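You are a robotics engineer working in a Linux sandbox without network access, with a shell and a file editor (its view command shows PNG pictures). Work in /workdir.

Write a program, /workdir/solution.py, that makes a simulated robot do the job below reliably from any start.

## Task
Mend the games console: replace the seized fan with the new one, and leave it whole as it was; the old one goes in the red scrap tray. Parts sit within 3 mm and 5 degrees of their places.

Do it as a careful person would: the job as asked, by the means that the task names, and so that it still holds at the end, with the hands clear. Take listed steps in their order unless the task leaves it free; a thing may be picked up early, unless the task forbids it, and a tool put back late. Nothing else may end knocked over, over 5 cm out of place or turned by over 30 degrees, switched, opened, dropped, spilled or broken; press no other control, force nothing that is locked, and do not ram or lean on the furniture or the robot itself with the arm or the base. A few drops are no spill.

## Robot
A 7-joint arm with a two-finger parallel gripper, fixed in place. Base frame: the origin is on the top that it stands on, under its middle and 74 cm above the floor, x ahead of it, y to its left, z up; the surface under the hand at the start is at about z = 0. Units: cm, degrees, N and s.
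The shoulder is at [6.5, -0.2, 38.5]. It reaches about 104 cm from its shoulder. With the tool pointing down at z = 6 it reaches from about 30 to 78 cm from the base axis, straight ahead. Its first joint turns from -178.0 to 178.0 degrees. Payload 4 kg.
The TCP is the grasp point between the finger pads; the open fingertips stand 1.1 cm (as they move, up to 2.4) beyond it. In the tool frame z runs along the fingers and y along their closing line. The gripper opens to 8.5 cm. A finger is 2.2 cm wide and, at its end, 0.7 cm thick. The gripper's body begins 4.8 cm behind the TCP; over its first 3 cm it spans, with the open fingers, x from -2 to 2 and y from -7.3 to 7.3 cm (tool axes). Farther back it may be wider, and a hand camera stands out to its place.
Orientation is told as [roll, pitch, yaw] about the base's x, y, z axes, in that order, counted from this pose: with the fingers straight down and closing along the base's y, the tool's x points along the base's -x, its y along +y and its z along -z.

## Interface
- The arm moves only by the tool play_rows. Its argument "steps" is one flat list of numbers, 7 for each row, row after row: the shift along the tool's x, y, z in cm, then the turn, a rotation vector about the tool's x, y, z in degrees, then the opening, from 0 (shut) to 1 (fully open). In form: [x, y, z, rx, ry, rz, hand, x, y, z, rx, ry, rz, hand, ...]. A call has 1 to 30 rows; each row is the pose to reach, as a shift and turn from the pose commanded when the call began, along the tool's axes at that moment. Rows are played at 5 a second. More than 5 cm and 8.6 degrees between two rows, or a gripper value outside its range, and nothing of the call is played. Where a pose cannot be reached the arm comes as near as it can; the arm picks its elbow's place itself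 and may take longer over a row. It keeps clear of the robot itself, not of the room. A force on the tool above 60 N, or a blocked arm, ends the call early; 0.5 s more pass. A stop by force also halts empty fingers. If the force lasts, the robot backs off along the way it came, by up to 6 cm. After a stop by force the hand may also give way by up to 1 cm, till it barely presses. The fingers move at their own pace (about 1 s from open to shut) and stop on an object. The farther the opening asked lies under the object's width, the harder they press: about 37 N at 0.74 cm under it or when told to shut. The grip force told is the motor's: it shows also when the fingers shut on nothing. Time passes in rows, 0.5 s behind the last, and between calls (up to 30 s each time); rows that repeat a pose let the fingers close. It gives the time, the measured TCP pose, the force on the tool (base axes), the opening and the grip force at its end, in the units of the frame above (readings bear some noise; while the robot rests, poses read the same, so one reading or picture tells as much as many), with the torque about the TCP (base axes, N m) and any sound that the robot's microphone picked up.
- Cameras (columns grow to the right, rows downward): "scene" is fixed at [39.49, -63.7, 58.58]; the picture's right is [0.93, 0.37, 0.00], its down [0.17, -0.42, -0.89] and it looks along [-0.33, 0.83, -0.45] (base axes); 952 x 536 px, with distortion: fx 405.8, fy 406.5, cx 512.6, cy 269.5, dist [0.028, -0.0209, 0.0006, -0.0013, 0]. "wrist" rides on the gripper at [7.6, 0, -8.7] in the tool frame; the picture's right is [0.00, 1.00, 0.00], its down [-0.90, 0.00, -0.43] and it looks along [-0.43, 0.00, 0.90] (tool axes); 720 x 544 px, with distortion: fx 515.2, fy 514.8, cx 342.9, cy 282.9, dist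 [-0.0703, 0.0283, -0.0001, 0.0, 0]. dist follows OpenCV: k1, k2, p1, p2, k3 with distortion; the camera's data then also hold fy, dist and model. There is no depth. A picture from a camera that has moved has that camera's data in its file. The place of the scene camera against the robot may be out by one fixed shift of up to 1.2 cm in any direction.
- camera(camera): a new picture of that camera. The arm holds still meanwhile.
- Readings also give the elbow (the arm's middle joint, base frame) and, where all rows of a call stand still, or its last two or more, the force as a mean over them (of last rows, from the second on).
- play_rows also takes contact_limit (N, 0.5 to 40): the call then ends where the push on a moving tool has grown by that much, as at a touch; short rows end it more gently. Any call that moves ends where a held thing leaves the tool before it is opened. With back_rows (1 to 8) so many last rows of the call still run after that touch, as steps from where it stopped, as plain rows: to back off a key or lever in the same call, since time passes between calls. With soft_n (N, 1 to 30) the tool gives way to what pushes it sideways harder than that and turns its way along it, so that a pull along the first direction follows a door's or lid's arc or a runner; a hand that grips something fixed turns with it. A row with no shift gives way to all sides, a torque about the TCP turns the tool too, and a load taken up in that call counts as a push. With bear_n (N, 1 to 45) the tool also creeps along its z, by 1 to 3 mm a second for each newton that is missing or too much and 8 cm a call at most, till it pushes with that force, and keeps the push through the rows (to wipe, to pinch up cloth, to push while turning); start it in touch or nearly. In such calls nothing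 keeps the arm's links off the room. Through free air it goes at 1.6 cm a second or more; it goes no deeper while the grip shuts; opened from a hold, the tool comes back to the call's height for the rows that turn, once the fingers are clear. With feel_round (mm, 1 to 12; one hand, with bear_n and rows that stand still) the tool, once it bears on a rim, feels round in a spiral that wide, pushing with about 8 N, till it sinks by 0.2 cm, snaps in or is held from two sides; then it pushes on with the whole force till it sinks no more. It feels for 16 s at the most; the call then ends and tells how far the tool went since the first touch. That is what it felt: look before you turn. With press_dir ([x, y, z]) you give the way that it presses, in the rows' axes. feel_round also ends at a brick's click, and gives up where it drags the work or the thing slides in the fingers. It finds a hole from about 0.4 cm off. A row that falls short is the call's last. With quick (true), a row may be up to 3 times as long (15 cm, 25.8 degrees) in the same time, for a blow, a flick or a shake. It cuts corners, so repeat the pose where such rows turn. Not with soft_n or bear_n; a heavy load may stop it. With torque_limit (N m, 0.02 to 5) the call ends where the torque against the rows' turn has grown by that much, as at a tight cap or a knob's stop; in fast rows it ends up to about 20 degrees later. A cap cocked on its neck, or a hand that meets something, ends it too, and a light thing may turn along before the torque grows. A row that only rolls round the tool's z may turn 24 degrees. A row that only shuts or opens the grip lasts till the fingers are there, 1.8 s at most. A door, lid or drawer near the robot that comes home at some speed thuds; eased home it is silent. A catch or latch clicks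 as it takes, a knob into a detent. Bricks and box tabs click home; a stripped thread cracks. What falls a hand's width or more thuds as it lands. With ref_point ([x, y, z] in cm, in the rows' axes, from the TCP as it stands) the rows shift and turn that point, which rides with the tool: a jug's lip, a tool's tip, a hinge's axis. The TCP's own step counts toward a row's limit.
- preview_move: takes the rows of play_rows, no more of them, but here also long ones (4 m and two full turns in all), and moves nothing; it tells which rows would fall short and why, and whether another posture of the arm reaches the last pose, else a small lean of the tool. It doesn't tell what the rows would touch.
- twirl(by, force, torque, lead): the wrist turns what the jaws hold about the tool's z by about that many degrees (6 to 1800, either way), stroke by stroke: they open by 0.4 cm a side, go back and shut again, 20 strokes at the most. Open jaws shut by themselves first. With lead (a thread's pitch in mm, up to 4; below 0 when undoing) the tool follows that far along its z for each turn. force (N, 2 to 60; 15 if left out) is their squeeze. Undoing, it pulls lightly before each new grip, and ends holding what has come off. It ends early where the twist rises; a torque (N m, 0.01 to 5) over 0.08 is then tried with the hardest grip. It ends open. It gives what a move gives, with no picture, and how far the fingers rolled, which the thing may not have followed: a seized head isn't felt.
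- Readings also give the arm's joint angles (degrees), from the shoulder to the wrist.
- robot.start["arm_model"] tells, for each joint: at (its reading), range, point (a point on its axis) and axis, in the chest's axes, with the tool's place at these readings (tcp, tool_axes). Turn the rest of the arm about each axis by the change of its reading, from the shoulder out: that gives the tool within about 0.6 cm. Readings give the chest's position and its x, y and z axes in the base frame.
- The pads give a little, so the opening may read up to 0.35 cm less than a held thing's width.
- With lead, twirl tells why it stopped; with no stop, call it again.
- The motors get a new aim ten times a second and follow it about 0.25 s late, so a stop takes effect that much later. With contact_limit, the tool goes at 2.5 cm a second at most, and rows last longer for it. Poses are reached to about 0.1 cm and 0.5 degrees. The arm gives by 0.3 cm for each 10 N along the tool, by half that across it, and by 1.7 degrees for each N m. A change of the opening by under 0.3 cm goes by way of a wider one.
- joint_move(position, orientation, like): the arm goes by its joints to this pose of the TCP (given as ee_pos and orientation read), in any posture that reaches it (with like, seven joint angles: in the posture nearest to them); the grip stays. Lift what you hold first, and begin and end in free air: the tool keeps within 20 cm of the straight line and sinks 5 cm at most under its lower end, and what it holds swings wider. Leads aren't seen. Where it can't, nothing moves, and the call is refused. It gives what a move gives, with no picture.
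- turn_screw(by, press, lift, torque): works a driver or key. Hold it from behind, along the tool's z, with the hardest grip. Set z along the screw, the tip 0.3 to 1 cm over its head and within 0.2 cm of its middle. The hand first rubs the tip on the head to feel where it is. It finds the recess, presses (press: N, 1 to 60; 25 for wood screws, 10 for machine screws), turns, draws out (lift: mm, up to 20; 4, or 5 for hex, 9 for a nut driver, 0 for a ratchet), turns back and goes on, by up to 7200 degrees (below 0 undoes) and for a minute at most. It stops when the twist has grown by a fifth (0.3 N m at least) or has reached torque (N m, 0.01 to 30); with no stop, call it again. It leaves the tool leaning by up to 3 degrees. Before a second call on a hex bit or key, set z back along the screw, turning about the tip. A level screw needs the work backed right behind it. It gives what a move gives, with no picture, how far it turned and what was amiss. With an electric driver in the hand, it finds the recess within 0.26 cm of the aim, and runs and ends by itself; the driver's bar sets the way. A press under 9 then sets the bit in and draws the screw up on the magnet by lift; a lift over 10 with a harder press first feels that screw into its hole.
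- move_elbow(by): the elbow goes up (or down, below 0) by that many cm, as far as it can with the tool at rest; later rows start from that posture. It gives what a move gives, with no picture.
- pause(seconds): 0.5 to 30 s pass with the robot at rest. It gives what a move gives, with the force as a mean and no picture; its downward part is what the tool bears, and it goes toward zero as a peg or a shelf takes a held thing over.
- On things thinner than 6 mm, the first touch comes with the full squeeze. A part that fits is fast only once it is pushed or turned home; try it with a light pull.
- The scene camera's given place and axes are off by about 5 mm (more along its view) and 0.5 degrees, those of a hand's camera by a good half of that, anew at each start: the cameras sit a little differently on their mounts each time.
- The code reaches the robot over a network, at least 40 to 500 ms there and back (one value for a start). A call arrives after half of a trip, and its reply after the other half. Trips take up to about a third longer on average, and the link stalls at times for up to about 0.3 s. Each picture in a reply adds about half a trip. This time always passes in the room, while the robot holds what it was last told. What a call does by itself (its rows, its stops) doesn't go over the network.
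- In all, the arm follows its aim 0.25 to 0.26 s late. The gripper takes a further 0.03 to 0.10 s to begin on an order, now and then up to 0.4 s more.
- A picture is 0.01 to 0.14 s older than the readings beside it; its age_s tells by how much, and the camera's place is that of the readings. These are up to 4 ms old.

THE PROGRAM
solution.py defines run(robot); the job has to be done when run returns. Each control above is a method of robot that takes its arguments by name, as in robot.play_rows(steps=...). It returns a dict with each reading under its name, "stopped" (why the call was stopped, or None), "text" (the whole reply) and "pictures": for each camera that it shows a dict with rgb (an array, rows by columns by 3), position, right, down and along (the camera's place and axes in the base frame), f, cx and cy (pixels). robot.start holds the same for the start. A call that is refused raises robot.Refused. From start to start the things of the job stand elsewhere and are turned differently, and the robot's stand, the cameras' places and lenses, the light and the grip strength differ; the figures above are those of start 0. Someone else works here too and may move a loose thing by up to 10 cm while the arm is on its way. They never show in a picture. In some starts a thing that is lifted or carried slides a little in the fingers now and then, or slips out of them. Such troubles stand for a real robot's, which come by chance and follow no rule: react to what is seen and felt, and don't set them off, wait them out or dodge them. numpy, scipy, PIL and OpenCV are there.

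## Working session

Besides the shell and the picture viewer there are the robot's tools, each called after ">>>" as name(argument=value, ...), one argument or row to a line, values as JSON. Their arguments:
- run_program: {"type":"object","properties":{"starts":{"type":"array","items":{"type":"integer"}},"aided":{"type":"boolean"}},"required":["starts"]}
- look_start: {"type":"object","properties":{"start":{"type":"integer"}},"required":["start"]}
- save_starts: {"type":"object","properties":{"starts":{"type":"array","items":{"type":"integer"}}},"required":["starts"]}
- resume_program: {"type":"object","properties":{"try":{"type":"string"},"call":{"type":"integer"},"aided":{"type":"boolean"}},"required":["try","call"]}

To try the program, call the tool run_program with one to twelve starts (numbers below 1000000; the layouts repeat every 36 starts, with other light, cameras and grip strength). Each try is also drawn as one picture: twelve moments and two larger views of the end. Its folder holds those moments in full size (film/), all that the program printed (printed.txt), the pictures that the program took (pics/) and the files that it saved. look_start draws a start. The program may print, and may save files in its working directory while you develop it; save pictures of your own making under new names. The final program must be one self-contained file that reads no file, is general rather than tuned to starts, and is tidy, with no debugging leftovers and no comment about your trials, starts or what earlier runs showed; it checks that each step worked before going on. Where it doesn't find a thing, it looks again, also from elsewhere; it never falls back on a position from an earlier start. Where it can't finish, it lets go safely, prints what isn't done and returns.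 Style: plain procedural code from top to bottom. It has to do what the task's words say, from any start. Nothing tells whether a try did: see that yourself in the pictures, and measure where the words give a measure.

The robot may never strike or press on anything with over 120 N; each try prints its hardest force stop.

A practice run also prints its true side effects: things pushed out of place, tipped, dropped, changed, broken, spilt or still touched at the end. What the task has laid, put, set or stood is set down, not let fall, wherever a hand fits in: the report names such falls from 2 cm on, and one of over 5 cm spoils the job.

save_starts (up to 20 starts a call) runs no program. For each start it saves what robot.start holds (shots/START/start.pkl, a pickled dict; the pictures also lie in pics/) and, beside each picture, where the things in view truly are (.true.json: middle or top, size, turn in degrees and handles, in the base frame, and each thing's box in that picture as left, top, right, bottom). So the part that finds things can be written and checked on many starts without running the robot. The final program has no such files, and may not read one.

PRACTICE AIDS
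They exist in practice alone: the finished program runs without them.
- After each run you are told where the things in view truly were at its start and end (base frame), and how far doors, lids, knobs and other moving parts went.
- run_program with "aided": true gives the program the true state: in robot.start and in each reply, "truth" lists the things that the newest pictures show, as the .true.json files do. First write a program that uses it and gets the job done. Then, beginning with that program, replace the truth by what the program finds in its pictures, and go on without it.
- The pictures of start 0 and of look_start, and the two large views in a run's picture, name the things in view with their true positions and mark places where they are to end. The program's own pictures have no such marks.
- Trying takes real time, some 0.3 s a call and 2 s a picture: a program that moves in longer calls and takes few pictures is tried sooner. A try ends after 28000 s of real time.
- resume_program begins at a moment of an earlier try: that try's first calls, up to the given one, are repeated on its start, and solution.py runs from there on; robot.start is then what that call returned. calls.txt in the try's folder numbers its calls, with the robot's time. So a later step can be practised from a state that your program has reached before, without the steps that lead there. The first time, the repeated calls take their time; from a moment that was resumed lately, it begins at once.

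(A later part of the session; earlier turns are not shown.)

```bash
cd /workdir && sed -n 1,420p solution.py
```

```text
"""Replace the seized fan of the games console.

Lengths are in cm and angles in degrees; poses are 4 x 4 matrices. The console's frame lies on the
bench under the middle of the lid, with x towards the vent and y towards the back. A fan's x axis
points out of its sticker. Everything is found and lined up with the wrist camera.
"""
from itertools import product
from types import SimpleNamespace

import cv2
import numpy as np
from numpy.linalg import inv, norm
from scipy.spatial.transform import Rotation

# What is known at present: the last readings, what the hand holds, the parts' poses and the map of the bench.
now = SimpleNamespace()


class Setback(Exception):
    """A step did not come off."""


# ---------------------------------------------------------------- geometry

def shift(x=0.0, y=0.0, z=0.0):
    pose = np.eye(4)
    pose[:3, 3] = x, y, z
    return pose


def turn(x=0.0, y=0.0, z=0.0):
    pose = np.eye(4)
    pose[:3, :3] = Rotation.from_rotvec([x, y, z], degrees=True).as_matrix()
    return pose


def nudge(change):
    return shift(*change[:3]) @ turn(*change[3:])


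def difference(start, end):
    """The shift and rotation vector that lead from one pose to another, in the first one's axes."""
    step = inv(start) @ end
    return np.r_[step[:3, 3], Rotation.from_matrix(step[:3, :3]).as_rotvec(degrees=True)]


def near(first, second, distance, angle):
    change = difference(first, second)
    return norm(change[:3]) < distance and norm(change[3:]) < angle


def placed(pose, points):
    return np.asarray(points) @ pose[:3, :3].T + pose[:3, 3]


def heading(pose):
    return np.degrees(np.arctan2(pose[1, 0], pose[0, 0]))


def lean(pose):
    """How far a hand at this pose is from pointing straight down."""
    return np.degrees(np.arccos(np.clip(-pose[2, 2], -1, 1)))


def corners(xs, ys, zs):
    return np.array(list(product(xs, ys, zs)), float)


def filled(boxes, pitch=0.6):
    """Points that fill the given boxes, each given by its x, y and z range."""
    return np.vstack([corners(*(np.linspace(a, b, int(abs(b - a) / pitch) + 2) for a, b in box)) for box in boxes])


def rectangle(x, y, z, length, width):
    return corners((x - length / 2, x + length / 2), (y - width / 2, y + width / 2), (z,))


def open_box(x, y, wall, floor, rim):
    """The floor and the four walls of a box that reaches so far to either side."""
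    walls = [((side * x, side * (x - wall)), (-y, y), (0, rim)) for side in (-1, 1)]
    walls += [((-x, x), (side * y, side * (y - wall)), (0, rim)) for side in (-1, 1)]
    return [((-x, x), (-y, y), (0, floor))] + walls


def disc(x, y, z, radius, sides=16):
    angles = np.arange(sides) * 2 * np.pi / sides
    return np.c_[x + radius * np.cos(angles), y + radius * np.sin(angles), np.full(sides, z)]


# ---------------------------------------------------------------- the parts and the hand

# Colours are weights on a picture's red, green and blue, and on a fourth layer that marks what is brown.
DARK, LIGHT, BROWN = (-.33, -.34, -.33, 0), (.33, .34, .33, 0), (0, 0, 0, 1)
YELLOW, RED, BLUE = (.5, .5, -1, 0), (1, -.5, -.5, 0), (-.5, -.5, 1, 0)

# How far to either side of an outline its edge is sought, in pixels, round after round.
WIDE_SEARCH, ANY = (24, 16, 10, 7, 4, 3, 2, 2), np.inf

# An outline is a convex set of points, the colour in which its inside exceeds its surround, and
# the widest search (pixels) in which it is not mistaken for a neighbour.
LID_OUTLINES = [(rectangle(0, -4, 7.7, 6, 2.4), YELLOW, ANY), (disc(-6, -4.2, 7.75, 0.9), RED, ANY),
                (disc(6, -4.2, 7.75, 0.9), DARK, ANY), (rectangle(0, 0.5, 9.32, 8.2, 1.2), DARK, ANY),
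                (rectangle(0, 0, 7.6, 17.6, 13.6), LIGHT, ANY)]
SHIELD_OUTLINES = [(rectangle(-0.4, -2.9, 5.5, 3.8, 2), YELLOW, ANY), (rectangle(0.05, 0, 5.5, 14.5, 9.6), LIGHT, ANY)]
SHIELD_OUTLINES += [(disc(x, y, 5.5, 0.17, 6), DARK, 4) for x in (-4.8, -4, -3.2, 2, 2.8, 3.6, 4.4, 5.2, 6)
                    for y in np.arange(-2.4, 2.5, 0.8)]
TRAY_SHAPE = np.vstack([disc(x, y, z, 0.6) for x, y, z in corners((-4.9, 4.9), (-3.9, 3.9), (0, 2.5))])
FAN_SHAPE = np.vstack([disc(y, z, x, 0.35)[:, [2, 0, 1]]
                       for x, y, z in corners((-0.6, 0.6), (-1.65, 1.65), (-1.65, 1.65))])

# The room that a thing takes up, as boxes with their x, y and z ranges.
LID_BOXES = [((-8.8, 8.8), (-6.8, 6.8), (3.2, 7.8)), ((-4.7, 4.7), (-1.2, 2.2), (7.7, 9.3))]
SHIELD_BOXES = [((-7.3, 7.3), (-4.8, 4.8), (4.6, 5.6)), ((-1.6, 1.6), (-0.1, 0.1), (5.5, 7.2))]
FAN_BOXES = [((-0.6, 0.6), (-2, 2), (-2, 2))]
TRAY_BOXES = open_box(5.5, 4.5, 0.4, 0.4, 2.5)
POSTS = [((x - 0.4, x + 0.4), (y - 0.4, y + 0.4), (0, 6.2)) for x in (-6.2, 2.6) for y in (-3.8, 3.8)]
GUIDES = [((5.3, 7.1), (y - 0.4, y + 0.4), (0, 3.3)) for y in (-1.9, 1.9)]
CAPACITORS = [((4.9, 6.7), (y - 0.3, y + 0.3), (0, 2.7)) for y in (-4.8, 4.8)]
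FOOT, HEAT_SINK = ((-10, 10), (-7.5, 7.5), (0, 1.3)), ((-4.1, 0.2), (-2.1, 2.1), (0, 3.3))
CASE_BOXES = open_box(8.8, 6.8, 0.6, 1.5, 3.8) + POSTS + GUIDES + CAPACITORS + [FOOT, HEAT_SINK]

SHOULDER = np.array([6.0, 0.0, 38.5])
DOWN = turn(y=180)
CAMERA = shift(7.6, 0, -8.7) @ turn(y=-25.5) @ turn(z=90)

# A grip is the hand's pose in the part's axes. The lid is held by its slot, the shield by its tab, and a fan
# by two edges, also off its middle, or by its faces; each at various slants, the usual one first.
SLANTS = [shift(z=abs(slant) / 55) @ turn(y=slant) @ DOWN for slant in (8, 20, -5, 32, -17)]
LID_GRIPS = [shift(0, 0.5, 7.85) @ slant @ shift(z=-2.3) for slant in SLANTS]
SHIELD_GRIPS = [shift(z=5.7) @ slant @ shift(z=-2.4) for slant in SLANTS]
FAN_GRIP = shift(z=2.7) @ DOWN
FAN_GRIPS = [(FAN_GRIP, 4.0)]
FAN_GRIPS += [(turn(y=slant) @ shift(z=np.interp(abs(slant), (0, 55, 90), (2.7, 2.55, 1.95))) @ DOWN, 4.0)
              for slant in (-70, -45, -20, 20, 40, 55, 70, 90)]
FAN_GRIPS += [(turn(y=90) @ shift(aside, 0, 1.95) @ DOWN, 4.0) for aside in (-1.2, -0.6, 0.6, 1.2)]
FAN_GRIPS += [(turn(x=slant) @ turn(z=90) @ shift(z=2.7 + abs(slant) / 90) @ DOWN, 1.2) for slant in (-22, 0, 22, 45)]

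# A fan on the bench stands on an edge, is let go so nearly upright that it settles on one, or lies on a face.
STANDING = [shift(z=2) @ turn(x=quarter) for quarter in (0, 90, 180, 270)]
TEETERING = [shift(z=0.07) @ turn(y=tilt) @ side for tilt in (-10, 10) for side in STANDING]
LYING = [shift(z=0.6) @ turn(y=side) for side in (90, -90)]

HAND_BODY = [((-3.8, 3.8), (-4.3, 4.3), (-13, -6.5)), ((-4.7, 4.7), (-4.7, 4.7), (-32, -12)),
             ((6, 10.4), (-1.7, 1.7), (-12.3, -8)), ((-6.5, -3.5), (-2.2, 2.2), (-13, -8.5)),
             ((3, 8.5), (-4.8, 4.8), (-18, -13.5)), ((-6.5, 6.5), (-6.5, 6.5), (-37, -26))]


def finger_boxes(width):
    half, tip = width / 2, np.interp(width, (0, 3.4, 5.5, 8.5), (2.4, 2.3, 2.0, 1.1))
    boxes = [(1.1, half, half + 0.75, tip - 3.75, tip), (1.1, half, half + 1.5, tip - 3.75, tip - 0.8),
             (1.4, half, half + 2.7, tip - 6.2, tip - 3.6), (2.0, 0, 0.55 * half + 5, -9, tip - 4.8)]
    return [((-x, x), (side * a, side * b), (back, front)) for side in (-1, 1) for x, a, b, back, front in boxes]


def hand_points(width):
    return np.vstack([filled(finger_boxes(width)), filled(HAND_BODY, 2.0)])


# ---------------------------------------------------------------- moving the arm

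def hand():
    pose = shift(*now.reading['ee_pos'])
    pose[:3, :3] = Rotation.from_euler('xyz', now.reading['orientation'], degrees=True).as_matrix()
    return pose @ DOWN


def polar(pose):
    """A hand pose as bearing, radius and height about the arm's foot, two leans, and the spin of the wrist."""
    x, y = pose[:2, 3] - SHOULDER[:2]
    bearing = np.degrees(np.arctan2(y, x))
    angles = Rotation.from_matrix((turn(z=-bearing) @ pose @ turn(x=180))[:3, :3]).as_euler('XYZ', degrees=True)
    return np.array([bearing, np.hypot(x, y), pose[2, 3], angles[0], -angles[1], angles[2]])


def from_polar(bearing, radius, height, sideways, outward, spin):
    return (shift(*SHOULDER[:2]) @ turn(z=bearing) @ shift(radius, 0, height) @ turn(x=sideways) @ turn(y=-outward)
            @ turn(z=spin) @ turn(x=180))


def arm_for(pose):
    """With the elbow up: the wrist's distance from the shoulder, its backward bend, and the last joint's angle."""
    wrist = placed(pose, (0, 0, -30.95)) - SHOULDER
    stretch, side = norm(wrist), np.cross((0, 0, 1), wrist) / norm(wrist[:2])
    bend = np.arccos(np.clip((stretch ** 2 + 31.43 ** 2 - 42.08 ** 2) / (2 * stretch * 31.43), -1, 1))
    hinge = np.cross(Rotation.from_rotvec(side * bend).apply(wrist / stretch), pose[:3, 2])
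    back = -hinge @ side
    hinge += max(0, 0.1 + back) * side
    return stretch, back, np.degrees(np.arctan2(hinge @ pose[:3, 0], -hinge @ pose[:3, 1]))


def reachable(pose):
    stretch, back, roll = arm_for(pose)
    return 27 < stretch < 72.3 and back < 0.25 and abs(roll) < 145


def holds(width):
    return max(width - 0.5, 0.1) < now.reading['gripper_width'] < width + 0.35


def play(path, **options):
    """Take the hand through the poses. Tells whether it went all the way without being stopped."""
    for first in range(0, len(path), 20):
        start = hand()
        rows = [np.r_[difference(start, pose), now.opening / 8.5] for pose in path[first:first + 20]]
        now.reading = now.robot.play_rows(steps=np.ravel(rows).tolist(), **options)
        now.sounds += now.reading['text']
        if now.held:
            now.held.pose = hand() @ now.in_hand
            if not holds(now.width) or 'left the tool' in str(now.reading['stopped']):
                lost, now.held = now.held, None
                lost.sure = False
                raise Setback(f'the {lost.name} slipped out of the fingers')
        if now.reading['stopped']:
            return False
    return True


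def line(start, end, step):
    change = difference(start, end)
    count = int(max(norm(change[:3]) / step, norm(change[3:]) / 7.5)) + 1
    return [start @ nudge(change * (k + 1) / count) for k in range(count)]


def move(goal, step=2.0, **options):
    return play(line(hand(), goal, step), **options)


def set_fingers(opening):
    now.opening = opening
    play([hand()] * 2)


# ---------------------------------------------------------------- pictures

def view_of(picture, width):
    view = SimpleNamespace(lens=picture, image=picture['rgb'].astype(np.float32), told=shift(*picture['position']))
    view.told[:3, :3] = Rotation.from_matrix(np.c_[picture['right'], picture['down'], picture['along']]).as_matrix()
    view.hand = view.told @ inv(CAMERA)
    covered = np.zeros(view.image.shape[:2], np.uint8)
    for box in finger_boxes(width):
        cv2.fillConvexPoly(covered, cv2.convexHull(project(view, placed(view.hand, corners(*box))).astype(np.int32)), 1)
    view.clear = 1 - cv2.dilate(covered, np.ones((7, 7), np.uint8))
    view.image = np.dstack([view.image, cv2.GaussianBlur(np.float32(100) * coloured(view, BROWN), (0, 0), 1)])
    return view


def look():
    return view_of(now.robot.camera(camera='wrist')['pictures']['wrist'], now.reading['gripper_width'])


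def project(view, points, mount=None):
    lens = view.lens
    seen = placed(inv(view.told @ (now.mount if mount is None else mount)), points)
    x, y = seen[..., 0] / np.maximum(seen[..., 2], 0.5), seen[..., 1] / np.maximum(seen[..., 2], 0.5)
    k1, k2, p1, p2, k3 = lens['dist']
    r2 = np.minimum(x * x + y * y, 1.5)
    gain = 1 + r2 * (k1 + r2 * (k2 + r2 * k3)) + 2 * (p1 * y + p2 * x)
    return np.stack([lens['f'] * (x * gain + p2 * r2) + lens['cx'], lens['fy'] * (y * gain + p1 * r2) + lens['cy']], -1)


def rays(view, pixels):
    """The camera's place, and the directions in which it sees these pixels."""
    lens, camera = view.lens, view.told @ now.mount
    matrix = np.array([[lens['f'], 0, lens['cx']], [0, lens['fy'], lens['cy']], [0, 0, 1]])
    flat = cv2.undistortPoints(np.asarray(pixels, float).reshape(-1, 1, 2), matrix, np.asarray(lens['dist'], float))
    return camera[:3, 3], np.c_[flat[:, 0], np.ones(len(flat))] @ camera[:3, :3].T


def at_height(view, pixels, height):
    eye, directions = rays(view, pixels)
    return eye + directions * (height - eye[2]) / np.minimum(directions[:, 2:], -0.05)


def sample(image, pixels):
    """The image's values at a row or a grid of pixels; zero outside it."""
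    grid = np.asarray(pixels, np.float32).reshape(-1, pixels.shape[-2], 2)
    return cv2.remap(image, grid, None, cv2.INTER_LINEAR).reshape(pixels.shape[:-1] + image.shape[2:])


def tints(view):
    """Logarithms of red over green, blue over green and brightness, against the white of the lid."""
    red, green, blue = np.log((cv2.GaussianBlur(view.image[..., :3], (0, 0), 1) + 3) / now.white).transpose(2, 0, 1)
    return red - green, blue - green, (red + green + blue) / 3


def coloured(view, colour):
    """The pixels that have the colour of the new fan or of the seized one."""
    red, blue, light = tints(view)
    if colour == BLUE:
        mask = (blue - red > 0.7) & (blue > 0.25)
    else:
        mask = (light < -0.6) & (red - blue > 0.11) & (red > 0.04) & (red < 0.5) & (blue > -0.7)
    return cv2.dilate(cv2.erode(view.clear * mask, np.ones((3, 3), np.uint8)), np.ones((5, 5), np.uint8))


def blobs(mask, least):
    mask = cv2.morphologyEx(mask.astype(np.uint8), cv2.MORPH_CLOSE, np.ones((5, 5), np.uint8))
    found = cv2.findContours(mask, cv2.RETR_EXTERNAL, cv2.CHAIN_APPROX_NONE)[0]
    return [contour[:, 0] for contour in found if cv2.contourArea(contour) > least]


def box_around(points):
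    """The level pose, length and width of the smallest rectangle round the points."""
    (x, y), (length, width), angle = cv2.minAreaRect(points[:, :2].astype(np.float32))
    return shift(x, y) @ turn(z=angle + 90 * (length < width)), max(length, width), min(length, width)


# ---------------------------------------------------------------- fitting outlines to pictures

def edges(view, pose, outlines, search):
    """Points along the outlines as this view has them, each with the nearby edge of the right colour."""
    rows = []
    for points, colour, widest in outlines:
        if search <= widest:
            pixels = project(view, placed(pose, points))
            ring = cv2.convexHull(pixels.astype(np.float32), returnPoints=False)[:, 0]
            after = np.roll(ring, -1)
            along = pixels[after] - pixels[ring]
            lengths = norm(along, axis=1) + 1e-9
            count = int(np.clip(lengths.sum() / 5, 5, 90))
            spots = np.interp((np.arange(count) + 0.5) / count * lengths.sum(), np.r_[0, np.cumsum(lengths)],
                              np.arange(len(ring) + 1))
            side, share = spots.astype(int), spots[:, None] % 1
            rows.append(np.c_[points[ring[side]] * (1 - share) + points[after[side]] * share,
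                              along[side, ::-1] * (1, -1) / lengths[side, None], np.tile(colour, (count, 1))])
    points, normals, colours = np.hsplit(np.vstack(rows), (3, 5))
    pixels = project(view, placed(pose, points))
    steps = np.arange(-search - 1.5, search + 1.6, 0.5)
    tracks = pixels[:, None] + steps[:, None] * normals[:, None]
    strips = sample(view.image, tracks)
    profiles = np.einsum('ijk,ik->ij', strips, colours)
    drops = profiles[:, :-4] - profiles[:, 4:]
    best = 1 + (drops[:, 1:-1] * (1 - 0.5 * (steps[3:-3] / search) ** 2)).argmax(1)
    before, peak, behind = (drops[np.arange(len(best)), best + k] for k in (-1, 0, 1))
    gaps = steps[best + 2] + 0.25 * np.clip((behind - before) / np.maximum(2 * peak - before - behind, 1e-6), -2, 2)
    visible = sample(view.clear, tracks).min(1) > 0
    found = peak > 2.5 + 0.05 * strips[..., :3].mean((1, 2))
    return SimpleNamespace(points=points[visible], normals=normals[visible], gaps=gaps[visible], found=found[visible],
                           pixels=(pixels + gaps[:, None] * normals)[visible], colours=colours[visible])


def fit(outlines, pose, views, play, searches=WIDE_SEARCH, axes=None, mount_play=None):
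    """Shift and turn the pose, within about that play, till the outlines lie on the pictures' edges.

    The play counts in the pose's own axes unless others are given. With mount_play the camera's place on
    the wrist is corrected too. Returns the pose and the share of the outlines that the pictures bear out.
    """
    spread = np.r_[play, () if mount_play is None else mount_play]
    change, mount, axes = np.zeros(len(spread)), now.mount, pose if axes is None else axes

    def moved(trial):
        return axes @ nudge(trial[:6]) @ inv(axes) @ pose

    def misses(trial):
        tried, camera = moved(trial), mount if mount_play is None else mount @ nudge(trial[6:])
        return np.concatenate([((project(view, placed(tried, e.points), camera) - e.pixels) * e.normals).sum(1)[e.found]
                               for view, e in zip(views, matches)])

    for search in searches:
        matches = [edges(view, moved(change), outlines, search) for view in views]
        miss = misses(change)
        if len(miss) < 12:
            return pose, 0.0
        slopes = np.array([misses(change + step) - miss for step in np.eye(len(change)) * 1e-3]).T / 1e-3
        step = np.zeros(len(change))
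        for scale in np.maximum(0.5, np.array([1, 0.5, 0.25, 0.25]) * search):
            weighted = slopes.T / (scale ** 2 + (miss + slopes @ step) ** 2) * min(1, 100 / len(miss))
            step = -np.linalg.solve(weighted @ slopes + np.diag(spread ** -2.0), weighted @ miss + change / spread ** 2)
        change += step
        if mount_play is not None:
            now.mount = mount @ nudge(change[6:])
    good = np.concatenate([e.found & (abs(e.gaps) < 1.2) for e in matches])
    colours = np.vstack([e.colours for e in matches])
    shares = [good[(colours == colour).all(1)].sum() / ((colours == colour).all(1).sum() + 3)
              for colour in np.unique(colours, axis=0)]
    return moved(change), float(np.mean(shares))


def overlap(first, second):
    """The area that the convex hulls of two sets of pixels share, against the area that they cover."""
    first, second = cv2.convexHull(np.float32(first)), cv2.convexHull(np.float32(second))
    shared = cv2.intersectConvexConvex(first, second)[0]
    return shared / (cv2.contourArea(first) + cv2.contourArea(second) - shared)


def find_by_label(outlines, views):
    """The best match of a lid or shield, level or leaning, starting from each yellow patch that could be its label."""
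    label = outlines[0][0]
    middle, (length, width, _) = label.mean(0), np.ptp(label, axis=0)
    tilts = [np.eye(4)] + [turn(*axis) for angle in (15, 28, 40) for axis in disc(0, 0, 0, angle, 12)]
    best = None, 0.0
    for view in views:
        red, blue, _ = tints(view)
        for contour in blobs((blue < -0.4) & (red + blue < -0.35) & (abs(red) < 0.3), 120):
            eye, directions = rays(view, contour)
            guesses = []
            for tilt in tilts:
                flat = directions @ tilt[:3, :3]
                flat /= np.maximum(-flat[:, 2:], 0.05)
                spot, seen_length, seen_width = box_around(flat)
                distance = length / seen_length
                spot = shift(*eye) @ tilt @ shift(*spot[:2, 3] * distance, -distance) @ turn(z=heading(spot))
                area = cv2.contourArea(cv2.convexHull(np.float32(flat[:, :2] * distance)))
                misfit = abs(seen_width * distance / width - 1) + 1 - area / (length * seen_width * distance)
                if misfit < 0.35 and -4 < spot[2, 3] < 14:
                    guesses.append((misfit * (tilt is not tilts[0]), spot))
            for (_, spot), flip in product(sorted(guesses, key=lambda guess: guess[0])[:6], (0, 180)):
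                guess = spot @ turn(z=flip) @ shift(*-middle)
                found = fit(outlines, guess, [view], (2, 2, 2, 6, 6, 8), (20, 14, 10, 6, 4, 3, 2, 2), spot)
                best = max(best, found, key=lambda result: result[1])
                if best[1] > 0.85:
                    return best
    return best


# ---------------------------------------------------------------- the map of the bench

CELL = 0.25
BENCH = corners(np.arange(-30, 50, CELL), np.arange(-45, 35, CELL), (0,)).reshape(320, 320, 3)
```

```bash
cd /workdir && sed -n 420,790p solution.py
```

```text
def cells(points):
    return np.clip(np.round((placed(inv(now.console), points) - BENCH[0, 0])[..., :2] / CELL), 0, 319).astype(int)


def round_patch(radius):
    return cv2.getStructuringElement(cv2.MORPH_ELLIPSE, (2 * int(radius / CELL) + 1,) * 2)


def map_bench(views, middle=(0, 0, 0), radius=np.inf):
    """Note which cells around the middle are bare bench in one of the views."""
    points = placed(now.console, BENCH)
    seen, bare = np.zeros((2, 320, 320), bool)
    for view in views:
        red, blue, _ = tints(view)
        like_bench = np.hypot(red - now.bench_tint[0], blue - now.bench_tint[1]) < 0.16
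        pixels = project(view, points)
        seen |= sample(view.clear, pixels) > 0
        bare |= sample(view.clear * like_bench, pixels) > 0
    fresh = seen & (norm(points[..., :2] - np.asarray(middle)[:2], axis=2) < radius)
    now.taken[fresh] = cv2.medianBlur(np.uint8(~bare), 3)[fresh]


def footprint(points):
    ring = cv2.convexHull(cells(points)[:, ::-1].astype(np.int32))
    return cv2.fillConvexPoly(np.zeros_like(now.taken), ring, 1)


def terrain(without=None, margin=0.0, unknown=1.9):
    """The height of things on the bench. Unknown ones count as low if narrow, as tall if wide or off the map."""
    heights, known = np.zeros((320, 320), np.float32), np.zeros_like(now.taken)
    for part in now.parts:
        for box in part.boxes if part.pose is not None and part is not now.held else ():
            points = placed(part.pose, corners(*box))
            if part is without:
                known |= cv2.dilate(footprint(points), round_patch(0.5))
            else:
                known |= footprint(points)
                heights = np.maximum(heights, footprint(points) * np.float32(points[:, 2].max()))
    regions = cv2.connectedComponents(1 - now.taken)[1]
    open_bench = regions == np.bincount(regions[regions > 0], minlength=2)[1:].argmax() + 1
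    wide = cv2.morphologyEx(~open_bench & (1 - known), cv2.MORPH_OPEN, round_patch(5))
    rising = np.minimum(2 * CELL * cv2.distanceTransform(wide, cv2.DIST_L2, 3), 27)
    rising[[0, -1]] = rising[:, [0, -1]] = 27
    narrow = np.float32(unknown) * (now.taken > known)
    return cv2.dilate(np.maximum.reduce([heights, rising, narrow]), round_patch(margin))


def load_points():
    """Points of the hand and of what it holds, in the hand's axes."""
    if not now.held:
        return hand_points(now.opening)
    return np.vstack([hand_points(now.width), placed(now.in_hand, filled(now.held.boxes))])


def headroom(pose, points, heights):
    points = placed(pose, points)
    return (points[:, 2] - heights[tuple(cells(points).T)]).min()


def regain_posture():
    """Rise above everything and bring the arm back to its usual posture: elbow up, wrist unwound."""
    unwind = now.reading['joint angles'][6] / 8
    move(shift(z=8) @ hand() @ turn(z=unwind))
    bearing, *_, spin = polar(hand())
    move(from_polar(bearing, 50, 42, 0, 10, spin - unwind))
    pose = from_polar(bearing, 50, 42, 0, 10, 0) @ DOWN
    angles = Rotation.from_matrix(pose[:3, :3]).as_euler('xyz', degrees=True)
    if hand()[2, 3] > 36:
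        now.reading = now.robot.joint_move(position=pose[:3, 3].tolist(), orientation=angles.tolist(),
                                           like=[float(bearing), 20, 0, 80, 0, 70, 0])


def travel(goal):
    """Swing the hand round to the goal, just high enough to pass over everything on the way."""
    start, heights, points = hand(), terrain(margin=1.25), load_points()
    first, last = polar(start), polar(goal)
    first[5] += 360 * round((now.reading['joint angles'][6] - first[5]) / 360)
    last[5] += 360 * round((arm_for(goal)[2] - last[5]) / 360)
    change = last - first
    count = int(max(norm(goal[:3, 3] - start[:3, 3]) / 2.2, norm(change[3:]) / 6, abs(change[0] + change[5]) / 6)) + 2
    path = [from_polar(*(first + change * share)) for share in np.linspace(0, 1, count)]
    needs = np.array([1.2 - headroom(pose, points, heights) for pose in path])
    lifts = [max(0, (needs - 1.5 * np.maximum(abs(np.arange(count) - k) - 1, 0)).max()) for k in range(count)]
    stations = [start] + [shift(z=lift) @ pose for lift, pose in zip(lifts, path)] + [goal]
    rows = [pose for a, b in zip(stations, stations[1:]) if not near(a, b, 0.01, 0.1)
            for pose in line(a, b, 2.5 if now.held else 4.0)]
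    stage = 8 if max(lean(start), lean(goal)) > 36 else 20
    for done in range(0, len(rows), stage):
        _, _, elbow_swing, _, _, wrist_bend, _ = now.reading['joint angles']
        if abs(elbow_swing) > 25 and abs(wrist_bend) > 20 and (done or not now.held):
            now.reading = now.robot.move_elbow(by=20)
        if not play(rows[done:done + stage]):
            break
    if not near(hand(), goal, 1.0, 4):
        now.taken |= footprint(disc(*goal[:3, 3], 2))
        regain_posture()
        raise Setback('the hand did not get to its place')


def viewpoint(target, distance, spin, outward=0.0, raised=5.0):
    """The hand pose whose camera has the target at this distance, that many degrees above the picture's middle."""
    camera = from_polar(*polar(shift(*target) @ DOWN)[:3], 0, outward, spin) @ shift(*-CAMERA[:3, 3]) @ CAMERA
    return camera @ turn(x=raised) @ shift(z=-distance) @ turn(x=-raised) @ inv(CAMERA)


def look_at(target, distance, spins, raised=5.0):
    """One view of the target for each spin of the wrist, from as near as there is room."""
    now.opening = 0 if now.held else 8.5
    views, heights, points = [], terrain(margin=1.25), load_points()
    for spin in sorted(spins, reverse=bool(polar(hand())[5] > 0)):
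        for extra, outward in product((0, 4, 8, 14, 22), (0, 10, 20, 30)):
            pose = viewpoint(target, distance + extra, spin, outward, raised)
            if reachable(pose) and headroom(pose, points, heights) > 1.2:
                travel(pose)
                views.append(look())
                break
    return views or [look()]


# ---------------------------------------------------------------- finding things

def find_console():
    """Sweep the camera along the bench till it sees the lid."""
    move(shift(z=max(0, 39 - hand()[2, 3])) @ hand())
    start = polar(hand())[0]
    for outward, swing in product((35, 15), (0, -35, 35, -70, 70, -105, 105)):
        travel(from_polar(np.clip(start + swing, -165, 165), 48, 39, 0, outward, 0))
        now.reading = now.robot.move_elbow(by=20)
        found, share = find_by_label(LID_OUTLINES, [look()])
        if share > 0.65 and abs(found[2, 3]) < 2:
            return shift(*found[:2, 3]) @ turn(z=heading(found))
    raise Setback('the console was not found')


def learn_colours(views):
    """Take the lid's top as white, and the commonest tint in front of the console as the bench's."""
    top = placed(now.console, filled([((-7, 7), (3.5, 6), (7.7, 7.7)), ((-8, -5.5), (-2, 6), (7.7, 7.7))]))
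    colours = np.vstack([sample(view.image, project(view, top))[:, :3] for view in views])
    colours = colours[(colours.max(1) < 250) & (colours.min(1) > 60)]
    if len(colours) > 20:
        now.white = np.float32(np.median(colours / colours[:, 1:2], axis=0) * np.median(colours[:, 1]))
    front = placed(now.console, filled([((-10, 30), (-30, -10), (0, 0))], 1))
    seen = [sample(np.dstack(tints(view)[:2]), project(view, front))[sample(view.clear, project(view, front)) > 0]
            for view in views]
    now.bench_tint = np.median(np.vstack(seen), axis=0)


def survey():
    """Look straight down on the working area from four places, and map it."""
    views, now.opening = [], 0 if now.held else 8.5
    for x, y in ((0, 8), (24, 8), (24, -20), (0, -20)):
        travel(viewpoint(placed(now.console, (x, y, 0)), 48, 0, 25.5, 0))
        views.append(look())
    if now.bench_tint is None:
        learn_colours(views)
    map_bench(views)
    return views


def calibrate():
    """From several sides, measure the console's place and the camera's place on the wrist together."""
    middle = placed(now.console, (0, 0, 7.7))
    views = look_at(middle, 27, (-110, -40, 40, 110))
    pose, share = fit(LID_OUTLINES, now.console, views, (1, 1, .03, .03, .03, 3), (20, 12, 8, 5, 3, 2, 2, 2),
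                      mount_play=(.4, .4, .4, .4, .4, .4))
    if share < 0.7:
        raise Setback('the console could not be measured')
    now.console = shift(*pose[:2, 3]) @ turn(z=heading(pose))


def find_tray(views):
    """The pose of the red patch that is most nearly as large as the tray's rim, if there is one."""
    best, least = None, 2.5
    for view in views:
        for contour in blobs(tints(view)[0] > 0.45, 1500):
            pose, length, width = box_around(at_height(view, contour, 2.3))
            if abs(length - 11) + abs(width - 9) < least:
                best, least = pose, abs(length - 11) + abs(width - 9)
    return best


def fan_spots(fan, views):
    """Up to three places where the views show much of the fan's colour, the likeliest first."""
    points = placed(now.console, BENCH + (0, 0, 2))
    votes = np.mean([sample(np.float32(coloured(view, fan.colour)), project(view, points)) for view in views], axis=0)
    votes = cv2.GaussianBlur(votes, (0, 0), 2 / CELL) * (terrain(fan) < 10)
    spots = []
    while len(spots) < 3 and votes.max() > 0.012:
        spots.append(points[np.unravel_index(votes.argmax(), votes.shape)])
        votes[norm(points - spots[-1], axis=2) < 7] = 0
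    return spots


def sticker_evidence(pose, views):
    """Positive if the views bear out that the yellow sticker is on the side of the pose's x axis."""
    evidence = 0.0
    for view, side in product(views, (-1, 1)):
        eye = (inv(pose) @ view.told)[:3, 3]
        hub = project(view, placed(pose, disc(0, 0, 0.55 * side, 0.45)[:, [2, 0, 1]]))
        yellow = (sample(tints(view)[1], hub) < -0.45).mean()
        evidence += side * max(0, side * eye[0] / norm(eye) - 0.15) * (yellow - 0.25)
    return evidence


def fit_fan(fan, spot, views):
    """The fan's pose near this spot, however it stands, leans or lies, and how well that covers its colour."""
    matrix, vector, sights = 0.01 * np.eye(3), 0.01 * spot, []
    for view in views:
        patches = [patch for patch in blobs(coloured(view, fan.colour), 150)
                   if norm(at_height(view, patch, spot[2]).mean(0) - spot) < 4]
        if patches:
            sights.append((view, np.vstack(patches)))
            eye, (ray,) = rays(view, cv2.minAreaRect(np.vstack(patches))[0])
            across = np.eye(3) - np.outer(ray, ray) / (ray @ ray)
            matrix, vector = matrix + across, vector + across @ eye
    if len(sights) < 2:
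        return None, 0.0
    middle, turns, misfit = np.linalg.solve(matrix, vector), Rotation.random(4000, 0), 0
    for view, pixels in sights:
        eye, ring = rays(view, pixels)
        directions = disc(0, 0, 0, 1) @ np.linalg.svd([middle - eye])[2][::-1]
        widths = np.ptp(ring @ directions.T * norm(middle - eye) ** 2 / (ring @ (middle - eye))[:, None], axis=0)
        own = abs(directions @ turns.as_matrix())
        misfit += abs(own @ (1.2, 3.3, 3.3) + 0.7 * norm(own[..., 1:], axis=2) - widths).sum(1)
    guesses = [shift(*middle) @ turn(*vector) for vector in turns.as_rotvec(degrees=True)[misfit.argsort()[:12]]]
    pose = max((fit(fan.outlines, guess, views, (1, 1, 1, 15, 15, 15), WIDE_SEARCH[1:]) for guess in guesses),
               key=lambda result: result[1])[0]
    if pose[2, 3] < 0.8:
        pose = shift(*pose[:2, 3], 0.6) @ turn(z=heading(pose @ turn(z=90))) @ turn(z=-90) @ turn(y=-90)
    cover = np.mean([overlap(pixels, project(view, placed(pose, FAN_SHAPE))) for view, pixels in sights])
    return pose @ turn(z=180 * (sticker_evidence(pose, views) < 0)), cover


def search(part):
    """Find a part anew: first round the place where it was last, then from above the whole bench."""
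    last, part.pose = part.pose, None
    try:
        nearby = last is not None and examine(part, look_at((*last[:2, 3], 3), 36, (-50, 50)))
        if not nearby and not examine(part, survey()):
            raise Setback(f'the {part.name} was not found')
    finally:
        part.pose = last if part.pose is None else part.pose


def examine(part, views):
    """Look closely wherever the views seem to show the part. Tells whether it was found."""
    if part.colour:
        return any(examine_fan(part, spot) for spot in fan_spots(part, views))
    pose, share = find_by_label(part.outlines, views)
    if share > 0.4:
        views = look_at((pose @ part.grips[0])[:3, 3], 28, (-70, 0, 70))
        pose, share = fit(part.outlines, pose, views, (2, 2, 2, 10, 10, 5))
    if share > 0.6:
        part.pose, part.sure = pose, True
    return share > 0.6


def examine_fan(fan, spot):
    views = look_at(spot, 20, (-100, 0, 100))
    pose, cover = fit_fan(fan, spot, views)
    if cover > 0.65:
        fan.pose, fan.sure = pose, True
        map_bench(views, spot, 7)
    return cover > 0.65


def confirm(part):
    """Check with a new picture that the part is where it is thought to be, and refine its pose."""
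    play = (0.5, 0.5, 0.01, 0.05, 0.05, 4) if part.colour else (0.5, 0.5, 0.15, 1, 1, 4)
    pose, share = fit(part.outlines, part.pose, [look()], play, axes=shift(*part.pose[:3, 3]))
    part.sure = share > (0.3 if part.colour else 0.5) and near(pose, part.pose, 0.6 if part.colour else 1.2, 10)
    if not part.sure:
        raise Setback(f'the {part.name} is not where it was')
    part.pose = pose


# ---------------------------------------------------------------- taking and putting

def back_off():
    move(hand() @ shift(z=-4))


def let_go():
    now.held = None
    set_fingers(now.width + now.gap)
    back_off()


def take(part, grip, width, gap=1.6, by_eye=True):
    """Grip the part where it is that wide, coming in with the fingers open by the gap more."""
    now.opening, now.width, now.gap = width + gap, width, gap
    travel(part.pose @ grip @ shift(z=-4))
    if by_eye:
        confirm(part)
    move(part.pose @ grip @ shift(z=-4))
    if move(part.pose @ grip @ shift(z=-0.8), 0.5, contact_limit=4):
        move(part.pose @ grip, 0.4, contact_limit=4)
    if not near(hand(), part.pose @ grip, 0.45, 4):
        part.sure = False
        back_off()
        raise Setback(f'the fingers met something beside the {part.name}')
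    if not part.colour:
        confirm(part)
        part.home = part.pose if part.home is None else part.home
    set_fingers(0)
    if not holds(width):
        part.sure = False
        let_go()
        raise Setback(f'the fingers missed the {part.name}')
    now.held, now.in_hand = part, inv(hand()) @ part.pose
    now.taken[cv2.dilate(footprint(placed(part.pose, corners(*part.boxes[0]))), round_patch(0.75)) > 0] = 0


def check_hold():
    """See how the part sits in the fingers now: it may have slid or swung between the pads."""
    part, views, play, axes = now.held, [look()], (0.5, 0.1, 0.5, 1, 5, 1), hand()
    pose, share = fit(part.outlines, part.pose, views, play, (8, 5, 4, 3, 2, 2, 2), axes)
    if share < 0.75:
        guesses = [axes @ shift(x, 0, z + 1.5) @ turn(y=swing) @ shift(z=-1.5) @ now.in_hand
                   for x, z, swing in product((-0.6, 0, 0.6), (0, 0.7), (-10, 0, 10))]
        slid = [fit(part.outlines, guess, views, play, axes=axes) for guess in guesses]
        pose, share = max([(pose, share + 0.1)] + slid, key=lambda result: result[1])
    if share > 0.5 and not (part.colour and near(pose, part.pose, 0.12, 1.3)):
        part.pose, now.in_hand = pose, inv(axes) @ pose
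    return share > 0.5


def hand_for(goal, above=0.0):
    """The hand pose that holds the part so far above the goal."""
    return shift(z=above) @ goal @ inv(now.in_hand)


def height_over(goal):
    return (now.held.pose - goal)[2, 3]


def set_down(goal):
    """Lower the held part till it rests at the goal, and let it go."""
    part = now.held
    travel(hand_for(goal, 2.5))
    check_hold()
    move(hand_for(goal, 2.0))
    if move(hand_for(goal, 0.7), 0.5, contact_limit=3) or move(hand_for(goal, 0.7), 0.25, contact_limit=2):
        move(hand_for(goal, -0.8), 0.25, contact_limit=2)
    if height_over(goal) > 0.7:
        now.taken |= footprint(placed(goal, corners(*part.boxes[0])))
        move(hand_for(goal, height_over(goal) + 2))
        raise Setback(f'something is in the way of the {part.name}')
    part.pose = goal
    let_go()


def free_spots(length, width, room, towards):
    """Level poses where a rectangle has that much bare bench round it, the nearest to a point first."""
    heights, points = terrain(), placed(now.console, BENCH)
    for part in now.parts:
        if part.colour and part.pose is not None and not now.held.colour:
            heights[norm(points[..., :2] - part.pose[:2, 3], axis=2) < 4.5] = 4
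    gaps = CELL * cv2.distanceTransform(np.pad(np.uint8(heights[1:-1, 1:-1] == 0), 1), cv2.DIST_L2, 5)
    gaps = cv2.erode(gaps, np.ones((int(length / CELL), int(width / CELL)), np.uint8))
    spots = points[::8, ::8][gaps[::8, ::8] >= room]
    return [shift(*spot) @ turn(z=heading(now.console)) for spot in spots[norm(spots - towards, axis=1).argsort()]]


def parking_place(part):
    """The pose on free bench, near the console and within easy reach, in which the lid or shield can wait."""
    (left, right), (front, back), (foot, _) = part.boxes[0]
    for room, nearest in ((3, 41), (1.5, 36)):
        for spot in free_spots(right - left, back - front, room, now.console[:3, 3]):
```

```bash
cd /workdir && sed -n 790,1140p solution.py
```

```text
        for spot in free_spots(right - left, back - front, room, now.console[:3, 3]):
            if arm_for(hand_for(spot, 5 - foot))[0] < 71 and polar(spot @ DOWN)[1] > nearest:
                return spot @ shift(z=-foot)
    raise Setback(f'there is no room for the {part.name}')


# ---------------------------------------------------------------- getting hold of a fan

def effort(pose):
    """How awkward a hand pose is; infinite if the hand cannot come in to it."""
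    if lean(pose) > 58 or not reachable(pose) or not reachable(pose @ shift(z=-4)):
        return np.inf
    return lean(pose) + 0.1 * abs(arm_for(pose)[2])


def room_for(pose, points, heights):
    return min(headroom(pose, points, heights), headroom(pose @ shift(z=-4), points, heights))


def best_grip(fan):
    """The fan's pose, with its top chosen to suit, and the grip, width and gap that serve best where it is.

    Also tells whether that grip is doubtful: short of room, or one that has failed before.
    """
    safe, bare, options = terrain(fan, 0.25), terrain(fan, unknown=0.6), []
    for (grip, width), quarter, flip in product(FAN_GRIPS, (0, 90, 180, 270), (0, 180)):
        pose, grip = fan.pose @ turn(x=quarter), turn(z=flip) @ grip
        cost = effort(pose @ grip) + 0.3 * lean(grip)
        if fan.colour == BLUE:
            cost += 60 * (not ready_to_seat(grip)) + 60 * (lean(grip) > 56)
        failures = sum(near(pose @ grip, tried, 0.7, 12) for tried in now.failed_grips)
        for gap in (1.6, 0.8) if cost < np.inf else ():
            points = hand_points(width + gap)
            doubt = 150 * failures - 300 * np.clip(room_for(pose @ grip, points, bare), -1, 0)
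            tight = 80 * (room_for(pose @ grip, points, safe) < 0.1) + 20 * (gap < 1)
            options.append((cost + doubt + tight, (pose, grip, width, gap, True), doubt > 60))
    if not options:
        fan.sure = False
        raise Setback(f'the {fan.name} is out of reach')
    return min(options, key=lambda option: option[0])[1:]


def square_up(x, y, skew):
    """Press on a fan that has fallen on the board, and slide it flat and square before the middle of the guides."""
    spin = min((-90, 90), key=lambda spin: effort(now.console @ shift(x, y, 5) @ turn(z=spin) @ DOWN))
    touch, now.opening = now.console @ shift(x, y, 5) @ turn(z=spin + skew / 2) @ DOWN, 1.4
    travel(touch @ shift(z=-4.5))
    move(touch @ shift(z=0.6), 0.25, contact_limit=2)
    press(4, 4)
    for goal, twist in ((shift(3.1), 0), (shift(3.3), -skew / 2)):
        goal = shift(z=hand()[2, 3]) @ now.console @ goal @ turn(z=spin + twist) @ DOWN
        move(goal, 0.06, bear_n=4)
    back_off()


def choose_grip(fan):
    """How to take the fan. Between the heat sink, the posts and the guides it may first have to be moved."""
    for _ in range(4):
        choice, doubtful = best_grip(fan)
        inside = inv(now.console) @ fan.pose
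        (x, y, z), skew = inside[:3, 3], (heading(inside @ turn(z=90)) + 45) % 90 - 45
        if np.hypot(x - 3, y) > 2.2 or z > 2.5 and not doubtful:
            break
        if z < 2.5 and abs(y) < 0.25 and abs(skew) < 12:
            pose = now.console @ shift(x, y, 2) @ turn(y=-90 * np.sign(inside[2, 0]))
            tips = now.console @ shift((3.7, 3.55, 3.85)[len(now.failed_grips) % 3], y, 1.85) @ turn(y=10)
            goal = min((tips @ shift(z=2.1) @ turn(z=spin) @ DOWN for spin in (0, 180)), key=effort)
            return pose, inv(pose) @ goal, 4.0, 1.1, False
        fan.sure = False
        square_up(x, y, skew * (z < 2.5))
        search(fan)
    return choice


def ready_to_seat(grip):
    return near(grip, FAN_GRIP, 1.5, 15)


def take_fan(fan, pose, grip, width, gap, by_eye):
    fan.pose = pose
    now.failed_grips.append(pose @ grip)
    take(fan, grip, width, gap, by_eye)
    now.failed_grips.pop()


def rests(spot, yaws, heights, sides=STANDING + LYING):
    """The poses in which the held fan can be left on one of these sides at the spot, the easiest first."""
    goals = [spot @ turn(z=yaw) @ side for side in sides if lean(hand_for(side)) < 58 for yaw in yaws]
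    points, heights = hand_points(now.width + now.gap), np.where(heights > 0, heights, -0.4)
    goals = [goal for goal in goals if effort(hand_for(goal)) < np.inf]
    goals = [goal for goal in goals if room_for(hand_for(goal), points, heights) > 0]
    return sorted(goals, key=lambda goal: effort(hand_for(goal)))


def staging_place(fan):
    """A pose on free bench where the held fan can be left for a better grip: standing, if the hand can do that."""
    heights, points, front = terrain(margin=0.75), hand_points(5.6), placed(now.console, (15, -12, 0))
    for room, sides in ((4, STANDING), (2.5, TEETERING), (7, LYING), (3, LYING)):
        for spot in [spot for spot in free_spots(1, 1, room, front) if 38 < polar(spot @ DOWN)[1] < 70]:
            for goal in rests(spot, range(0, 360, 20), heights, sides):
                regrip = shift(*goal[:3, 3]) @ turn(z=heading(goal)) @ FAN_GRIP
                if sides is LYING or effort(regrip) < 13 and room_for(regrip, points, heights) > 0.1:
                    return goal
    raise Setback(f'there is no room to turn the {fan.name}')


def put_aside(part):
    set_down(staging_place(part) if part.colour else parking_place(part))
    if part.colour:
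        part.sure = False
        examine_fan(part, part.pose[:3, 3])


# ---------------------------------------------------------------- fitting parts

def press(force, rows, **options):
    play([hand()] * rows, bear_n=force, press_dir=(-hand()[2, :3]).tolist(), **options)


def seat(goal, entry):
    """Line the held part up by eye over the goal and lower it in. Tells whether it went home."""
    for above in (1.1, 0.7, 0.35):
        if not check_hold():
            return False
        move(hand_for(goal, entry + above), 0.5)
    if move(hand_for(goal, entry - 0.4), 0.25, contact_limit=3):
        move(hand_for(goal, -0.5), 0.3, contact_limit=3)
    if height_over(goal) > 0.2:
        press(6, 10, soft_n=1)
    return height_over(goal) < 0.3


def insert(entry):
    """Bring the held part into its home, which it enters from the given height; try round about if it catches."""
    part, home = now.held, now.held.home
    if arm_for(hand_for(home, entry + 1.5))[0] < 72.6 and lean(hand_for(home)) < 25:
        travel(hand_for(home, entry + 1.5))
        for x, y in ((0, 0), (0, 0), (0.15, 0), (-0.15, 0), (0, 0.15), (0, -0.15)):
            if seat(home @ shift(x, y), entry):
                return
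            move(shift(z=entry + 1.5 - height_over(home)) @ hand(), 0.7)
    put_aside(part)
    part.sure = False
    raise Setback(f'the {part.name} does not go into its place')


def check_home(part):
    views = [look()]
    pose, share = fit(part.outlines, part.home, views, (0.3, 0.3, 0.3, 2, 2, 2), (5, 3, 2, 2))
    part.pose, part.sure = part.home, share > 0.5 and near(pose, part.home, 0.3, 3)
    if part.colour and sticker_evidence(pose, views) < 0:
        part.sure = False
    if not part.sure:
        raise Setback(f'the {part.name} does not sit right in its place')


# ---------------------------------------------------------------- the steps of the job

def prepare(case, lid, shield, old_fan, new_fan, tray):
    """Find and measure everything before anything is opened."""
    now.console = lid.pose = find_console()
    views = survey()
    calibrate()
    map_bench(views)
    case.pose = lid.pose = shield.pose = now.console
    old_fan.pose = old_fan.home = new_fan.home = now.console @ shift(6.2, 0, 3.4)
    tray.pose = find_tray(views)
    if tray.pose is None:
        raise Setback('the tray was not found')
    if not examine(new_fan, views):
        search(new_fan)


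def stand_ready(fan):
    """Regrip the new fan till it can be taken from above with its sticker away from the camera. Returns that grip."""
    for _ in range(5):
        if now.held:
            put_aside(fan)
        if not fan.sure:
            search(fan)
        choice = choose_grip(fan)
        if ready_to_seat(choice[1]):
            return choice
        take_fan(fan, *choice)
    raise Setback(f'the {fan.name} could not be turned the right way round')


def fetch(cover):
    if not now.held:
        if not cover.sure:
            search(cover)
        grips = [grip for grip in cover.grips if effort(cover.pose @ grip) < np.inf]
        take(cover, (grips or cover.grips)[0], cover.width)


def park(part):
    fetch(part)
    put_aside(part)


def locate_tray(tray):
    """Look for the tray where it was, then from higher up, then all over the bench. Returns the views."""
    for distance in (34, 50, None):
        views = look_at(tray.pose[:3, 3], distance, (0,), 15) if distance else survey()
        pose = find_tray(views)
        if pose is not None:
            tray.pose, tray.sure = pose, True
            return views
    raise Setback('the tray was not found')


def in_tray(point, tray):
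    x, y, z = placed(inv(tray.pose), point)
    return abs(x) < 4.6 and abs(y) < 3.6 and z < 2.9


def scrap(fan, tray):
    """Lift the seized fan out and set it down in the tray."""
    if not now.held and fan.sure and fan.pose is fan.home:
        take(fan, FAN_GRIP, 4.0, by_eye=False)
    elif not now.held:
        search(fan)
        locate_tray(tray)
        if in_tray(fan.pose[:3, 3], tray):
            return
        take_fan(fan, *choose_grip(fan))
    if not tray.sure:
        locate_tray(tray)
    goals = rests(tray.pose @ shift(z=0.4), (0, 90, 180, 270), terrain(margin=0.25))
    if not goals:
        put_aside(fan)
        raise Setback(f'the {fan.name} needs another grip')
    travel(hand_for(goals[0], 3.3))
    confirm(tray)
    set_down(goals[0])
    if not any(in_tray(spot, tray) for spot in fan_spots(fan, locate_tray(tray))):
        raise Setback(f'the {fan.name} is not in the tray')


def fit_new_fan(fan):
    """Seat the new fan with its sticker to the vent, bringing it in from that side and not over the board."""
    if not now.held or not ready_to_seat(inv(now.in_hand)):
        take_fan(fan, *stand_ready(fan))
    if placed(inv(fan.home), fan.pose[:3, 3])[0] < 7:
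        travel(hand_for(fan.home @ shift(x=7), 3.5))
    insert(1.95)
    let_go()
    check_home(fan)


def recheck(cover, beneath, refit):
    """After a mishap with the lid or shield, clear it off the case and see to the part that lies beneath."""
    search(cover)
    if norm(cover.pose[:2, 3] - now.console[:2, 3]) < 15:
        park(cover)
    now.opening = beneath.width + 1.6
    travel(beneath.home @ beneath.grips[0] @ shift(z=-4))
    try:
        check_home(beneath)
    except Setback:
        persist(refit, beneath)


def fit_shield(shield, fan=None):
    if fan and not shield.sure:
        recheck(shield, fan, fit_new_fan)
    fetch(shield)
    insert(0.8)
    let_go()
    check_home(shield)


def fit_lid(lid, shield):
    if not lid.sure:
        recheck(lid, shield, fit_shield)
    fetch(lid)
    now.sounds = ''
    insert(0.8)
    for force in (16, 20, 26):
        if 'snap' not in now.sounds:
            press(force, 8, soft_n=2)
    let_go()
    check_home(lid)
    if 'snap' not in now.sounds:
        lid.sure = False
        raise Setback('the lid does not snap home')


def persist(step, *parts):
    """Carry out a step, beginning it anew after a setback."""
    for tries_left in range(7, -1, -1):
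        try:
            return step(*parts)
        except (Setback, now.robot.Refused) as setback:
            if not tries_left:
                raise
            print('Trying again:', setback)


def withdraw():
    """Set down whatever is still held, and lift the hand clear."""
    try:
        if now.held:
            put_aside(now.held)
    except (Setback, now.robot.Refused):
        if now.held:
            now.held = None
            move(shift(z=-hand()[2, 3]) @ hand(), 0.4, contact_limit=3)
            let_go()
    move(shift(z=max(0, 24 - hand()[2, 3])) @ hand())


def new_part(name, boxes, outlines=None, grips=None, width=None, colour=None):
    return SimpleNamespace(name=name, boxes=boxes, outlines=outlines, grips=grips, width=width, colour=colour,
                           pose=None, home=None, sure=True)


def run(robot):
    case, tray = new_part('case', CASE_BOXES), new_part('tray', TRAY_BOXES, [(TRAY_SHAPE, RED, ANY)])
    lid = new_part('lid', LID_BOXES, LID_OUTLINES, LID_GRIPS, 3.4)
    shield = new_part('shield', SHIELD_BOXES, SHIELD_OUTLINES, SHIELD_GRIPS, 0.2)
    old_fan = new_part('seized fan', FAN_BOXES, [(FAN_SHAPE, BROWN, ANY)], [FAN_GRIP], 4.0, BROWN)
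    new_fan = new_part('new fan', FAN_BOXES, [(FAN_SHAPE, BLUE, ANY)], [FAN_GRIP], 4.0, BLUE)
    vars(now).update(robot=robot, reading=robot.start, opening=8.5, held=None, sounds='', failed_grips=[],
                     mount=np.eye(4), white=np.float32([200, 200, 200]), bench_tint=None, console=np.eye(4),
                     taken=np.ones((320, 320), np.uint8), parts=[case, lid, shield, old_fan, new_fan, tray])
    steps = [('find the console, the tray and the new fan', prepare, *now.parts),
             ('stand the new fan ready', stand_ready, new_fan),
             ('take the lid off', park, lid),
             ('take the shield off', park, shield),
             ('put the seized fan in the tray', scrap, old_fan, tray),
             ('seat the new fan', fit_new_fan, new_fan),
             ('put the shield back', fit_shield, shield, new_fan),
             ('put the lid back', fit_lid, lid, shield)]
    try:
        while steps:
            persist(*steps[0][1:])
            steps.pop(0)
        print('The console is mended and closed; the seized fan is in the tray.')
    except (Setback, robot.Refused) as trouble:
        print(f'Stopped: {trouble}. Not done:', '; '.join(step[0] for step in steps))
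    withdraw()
```

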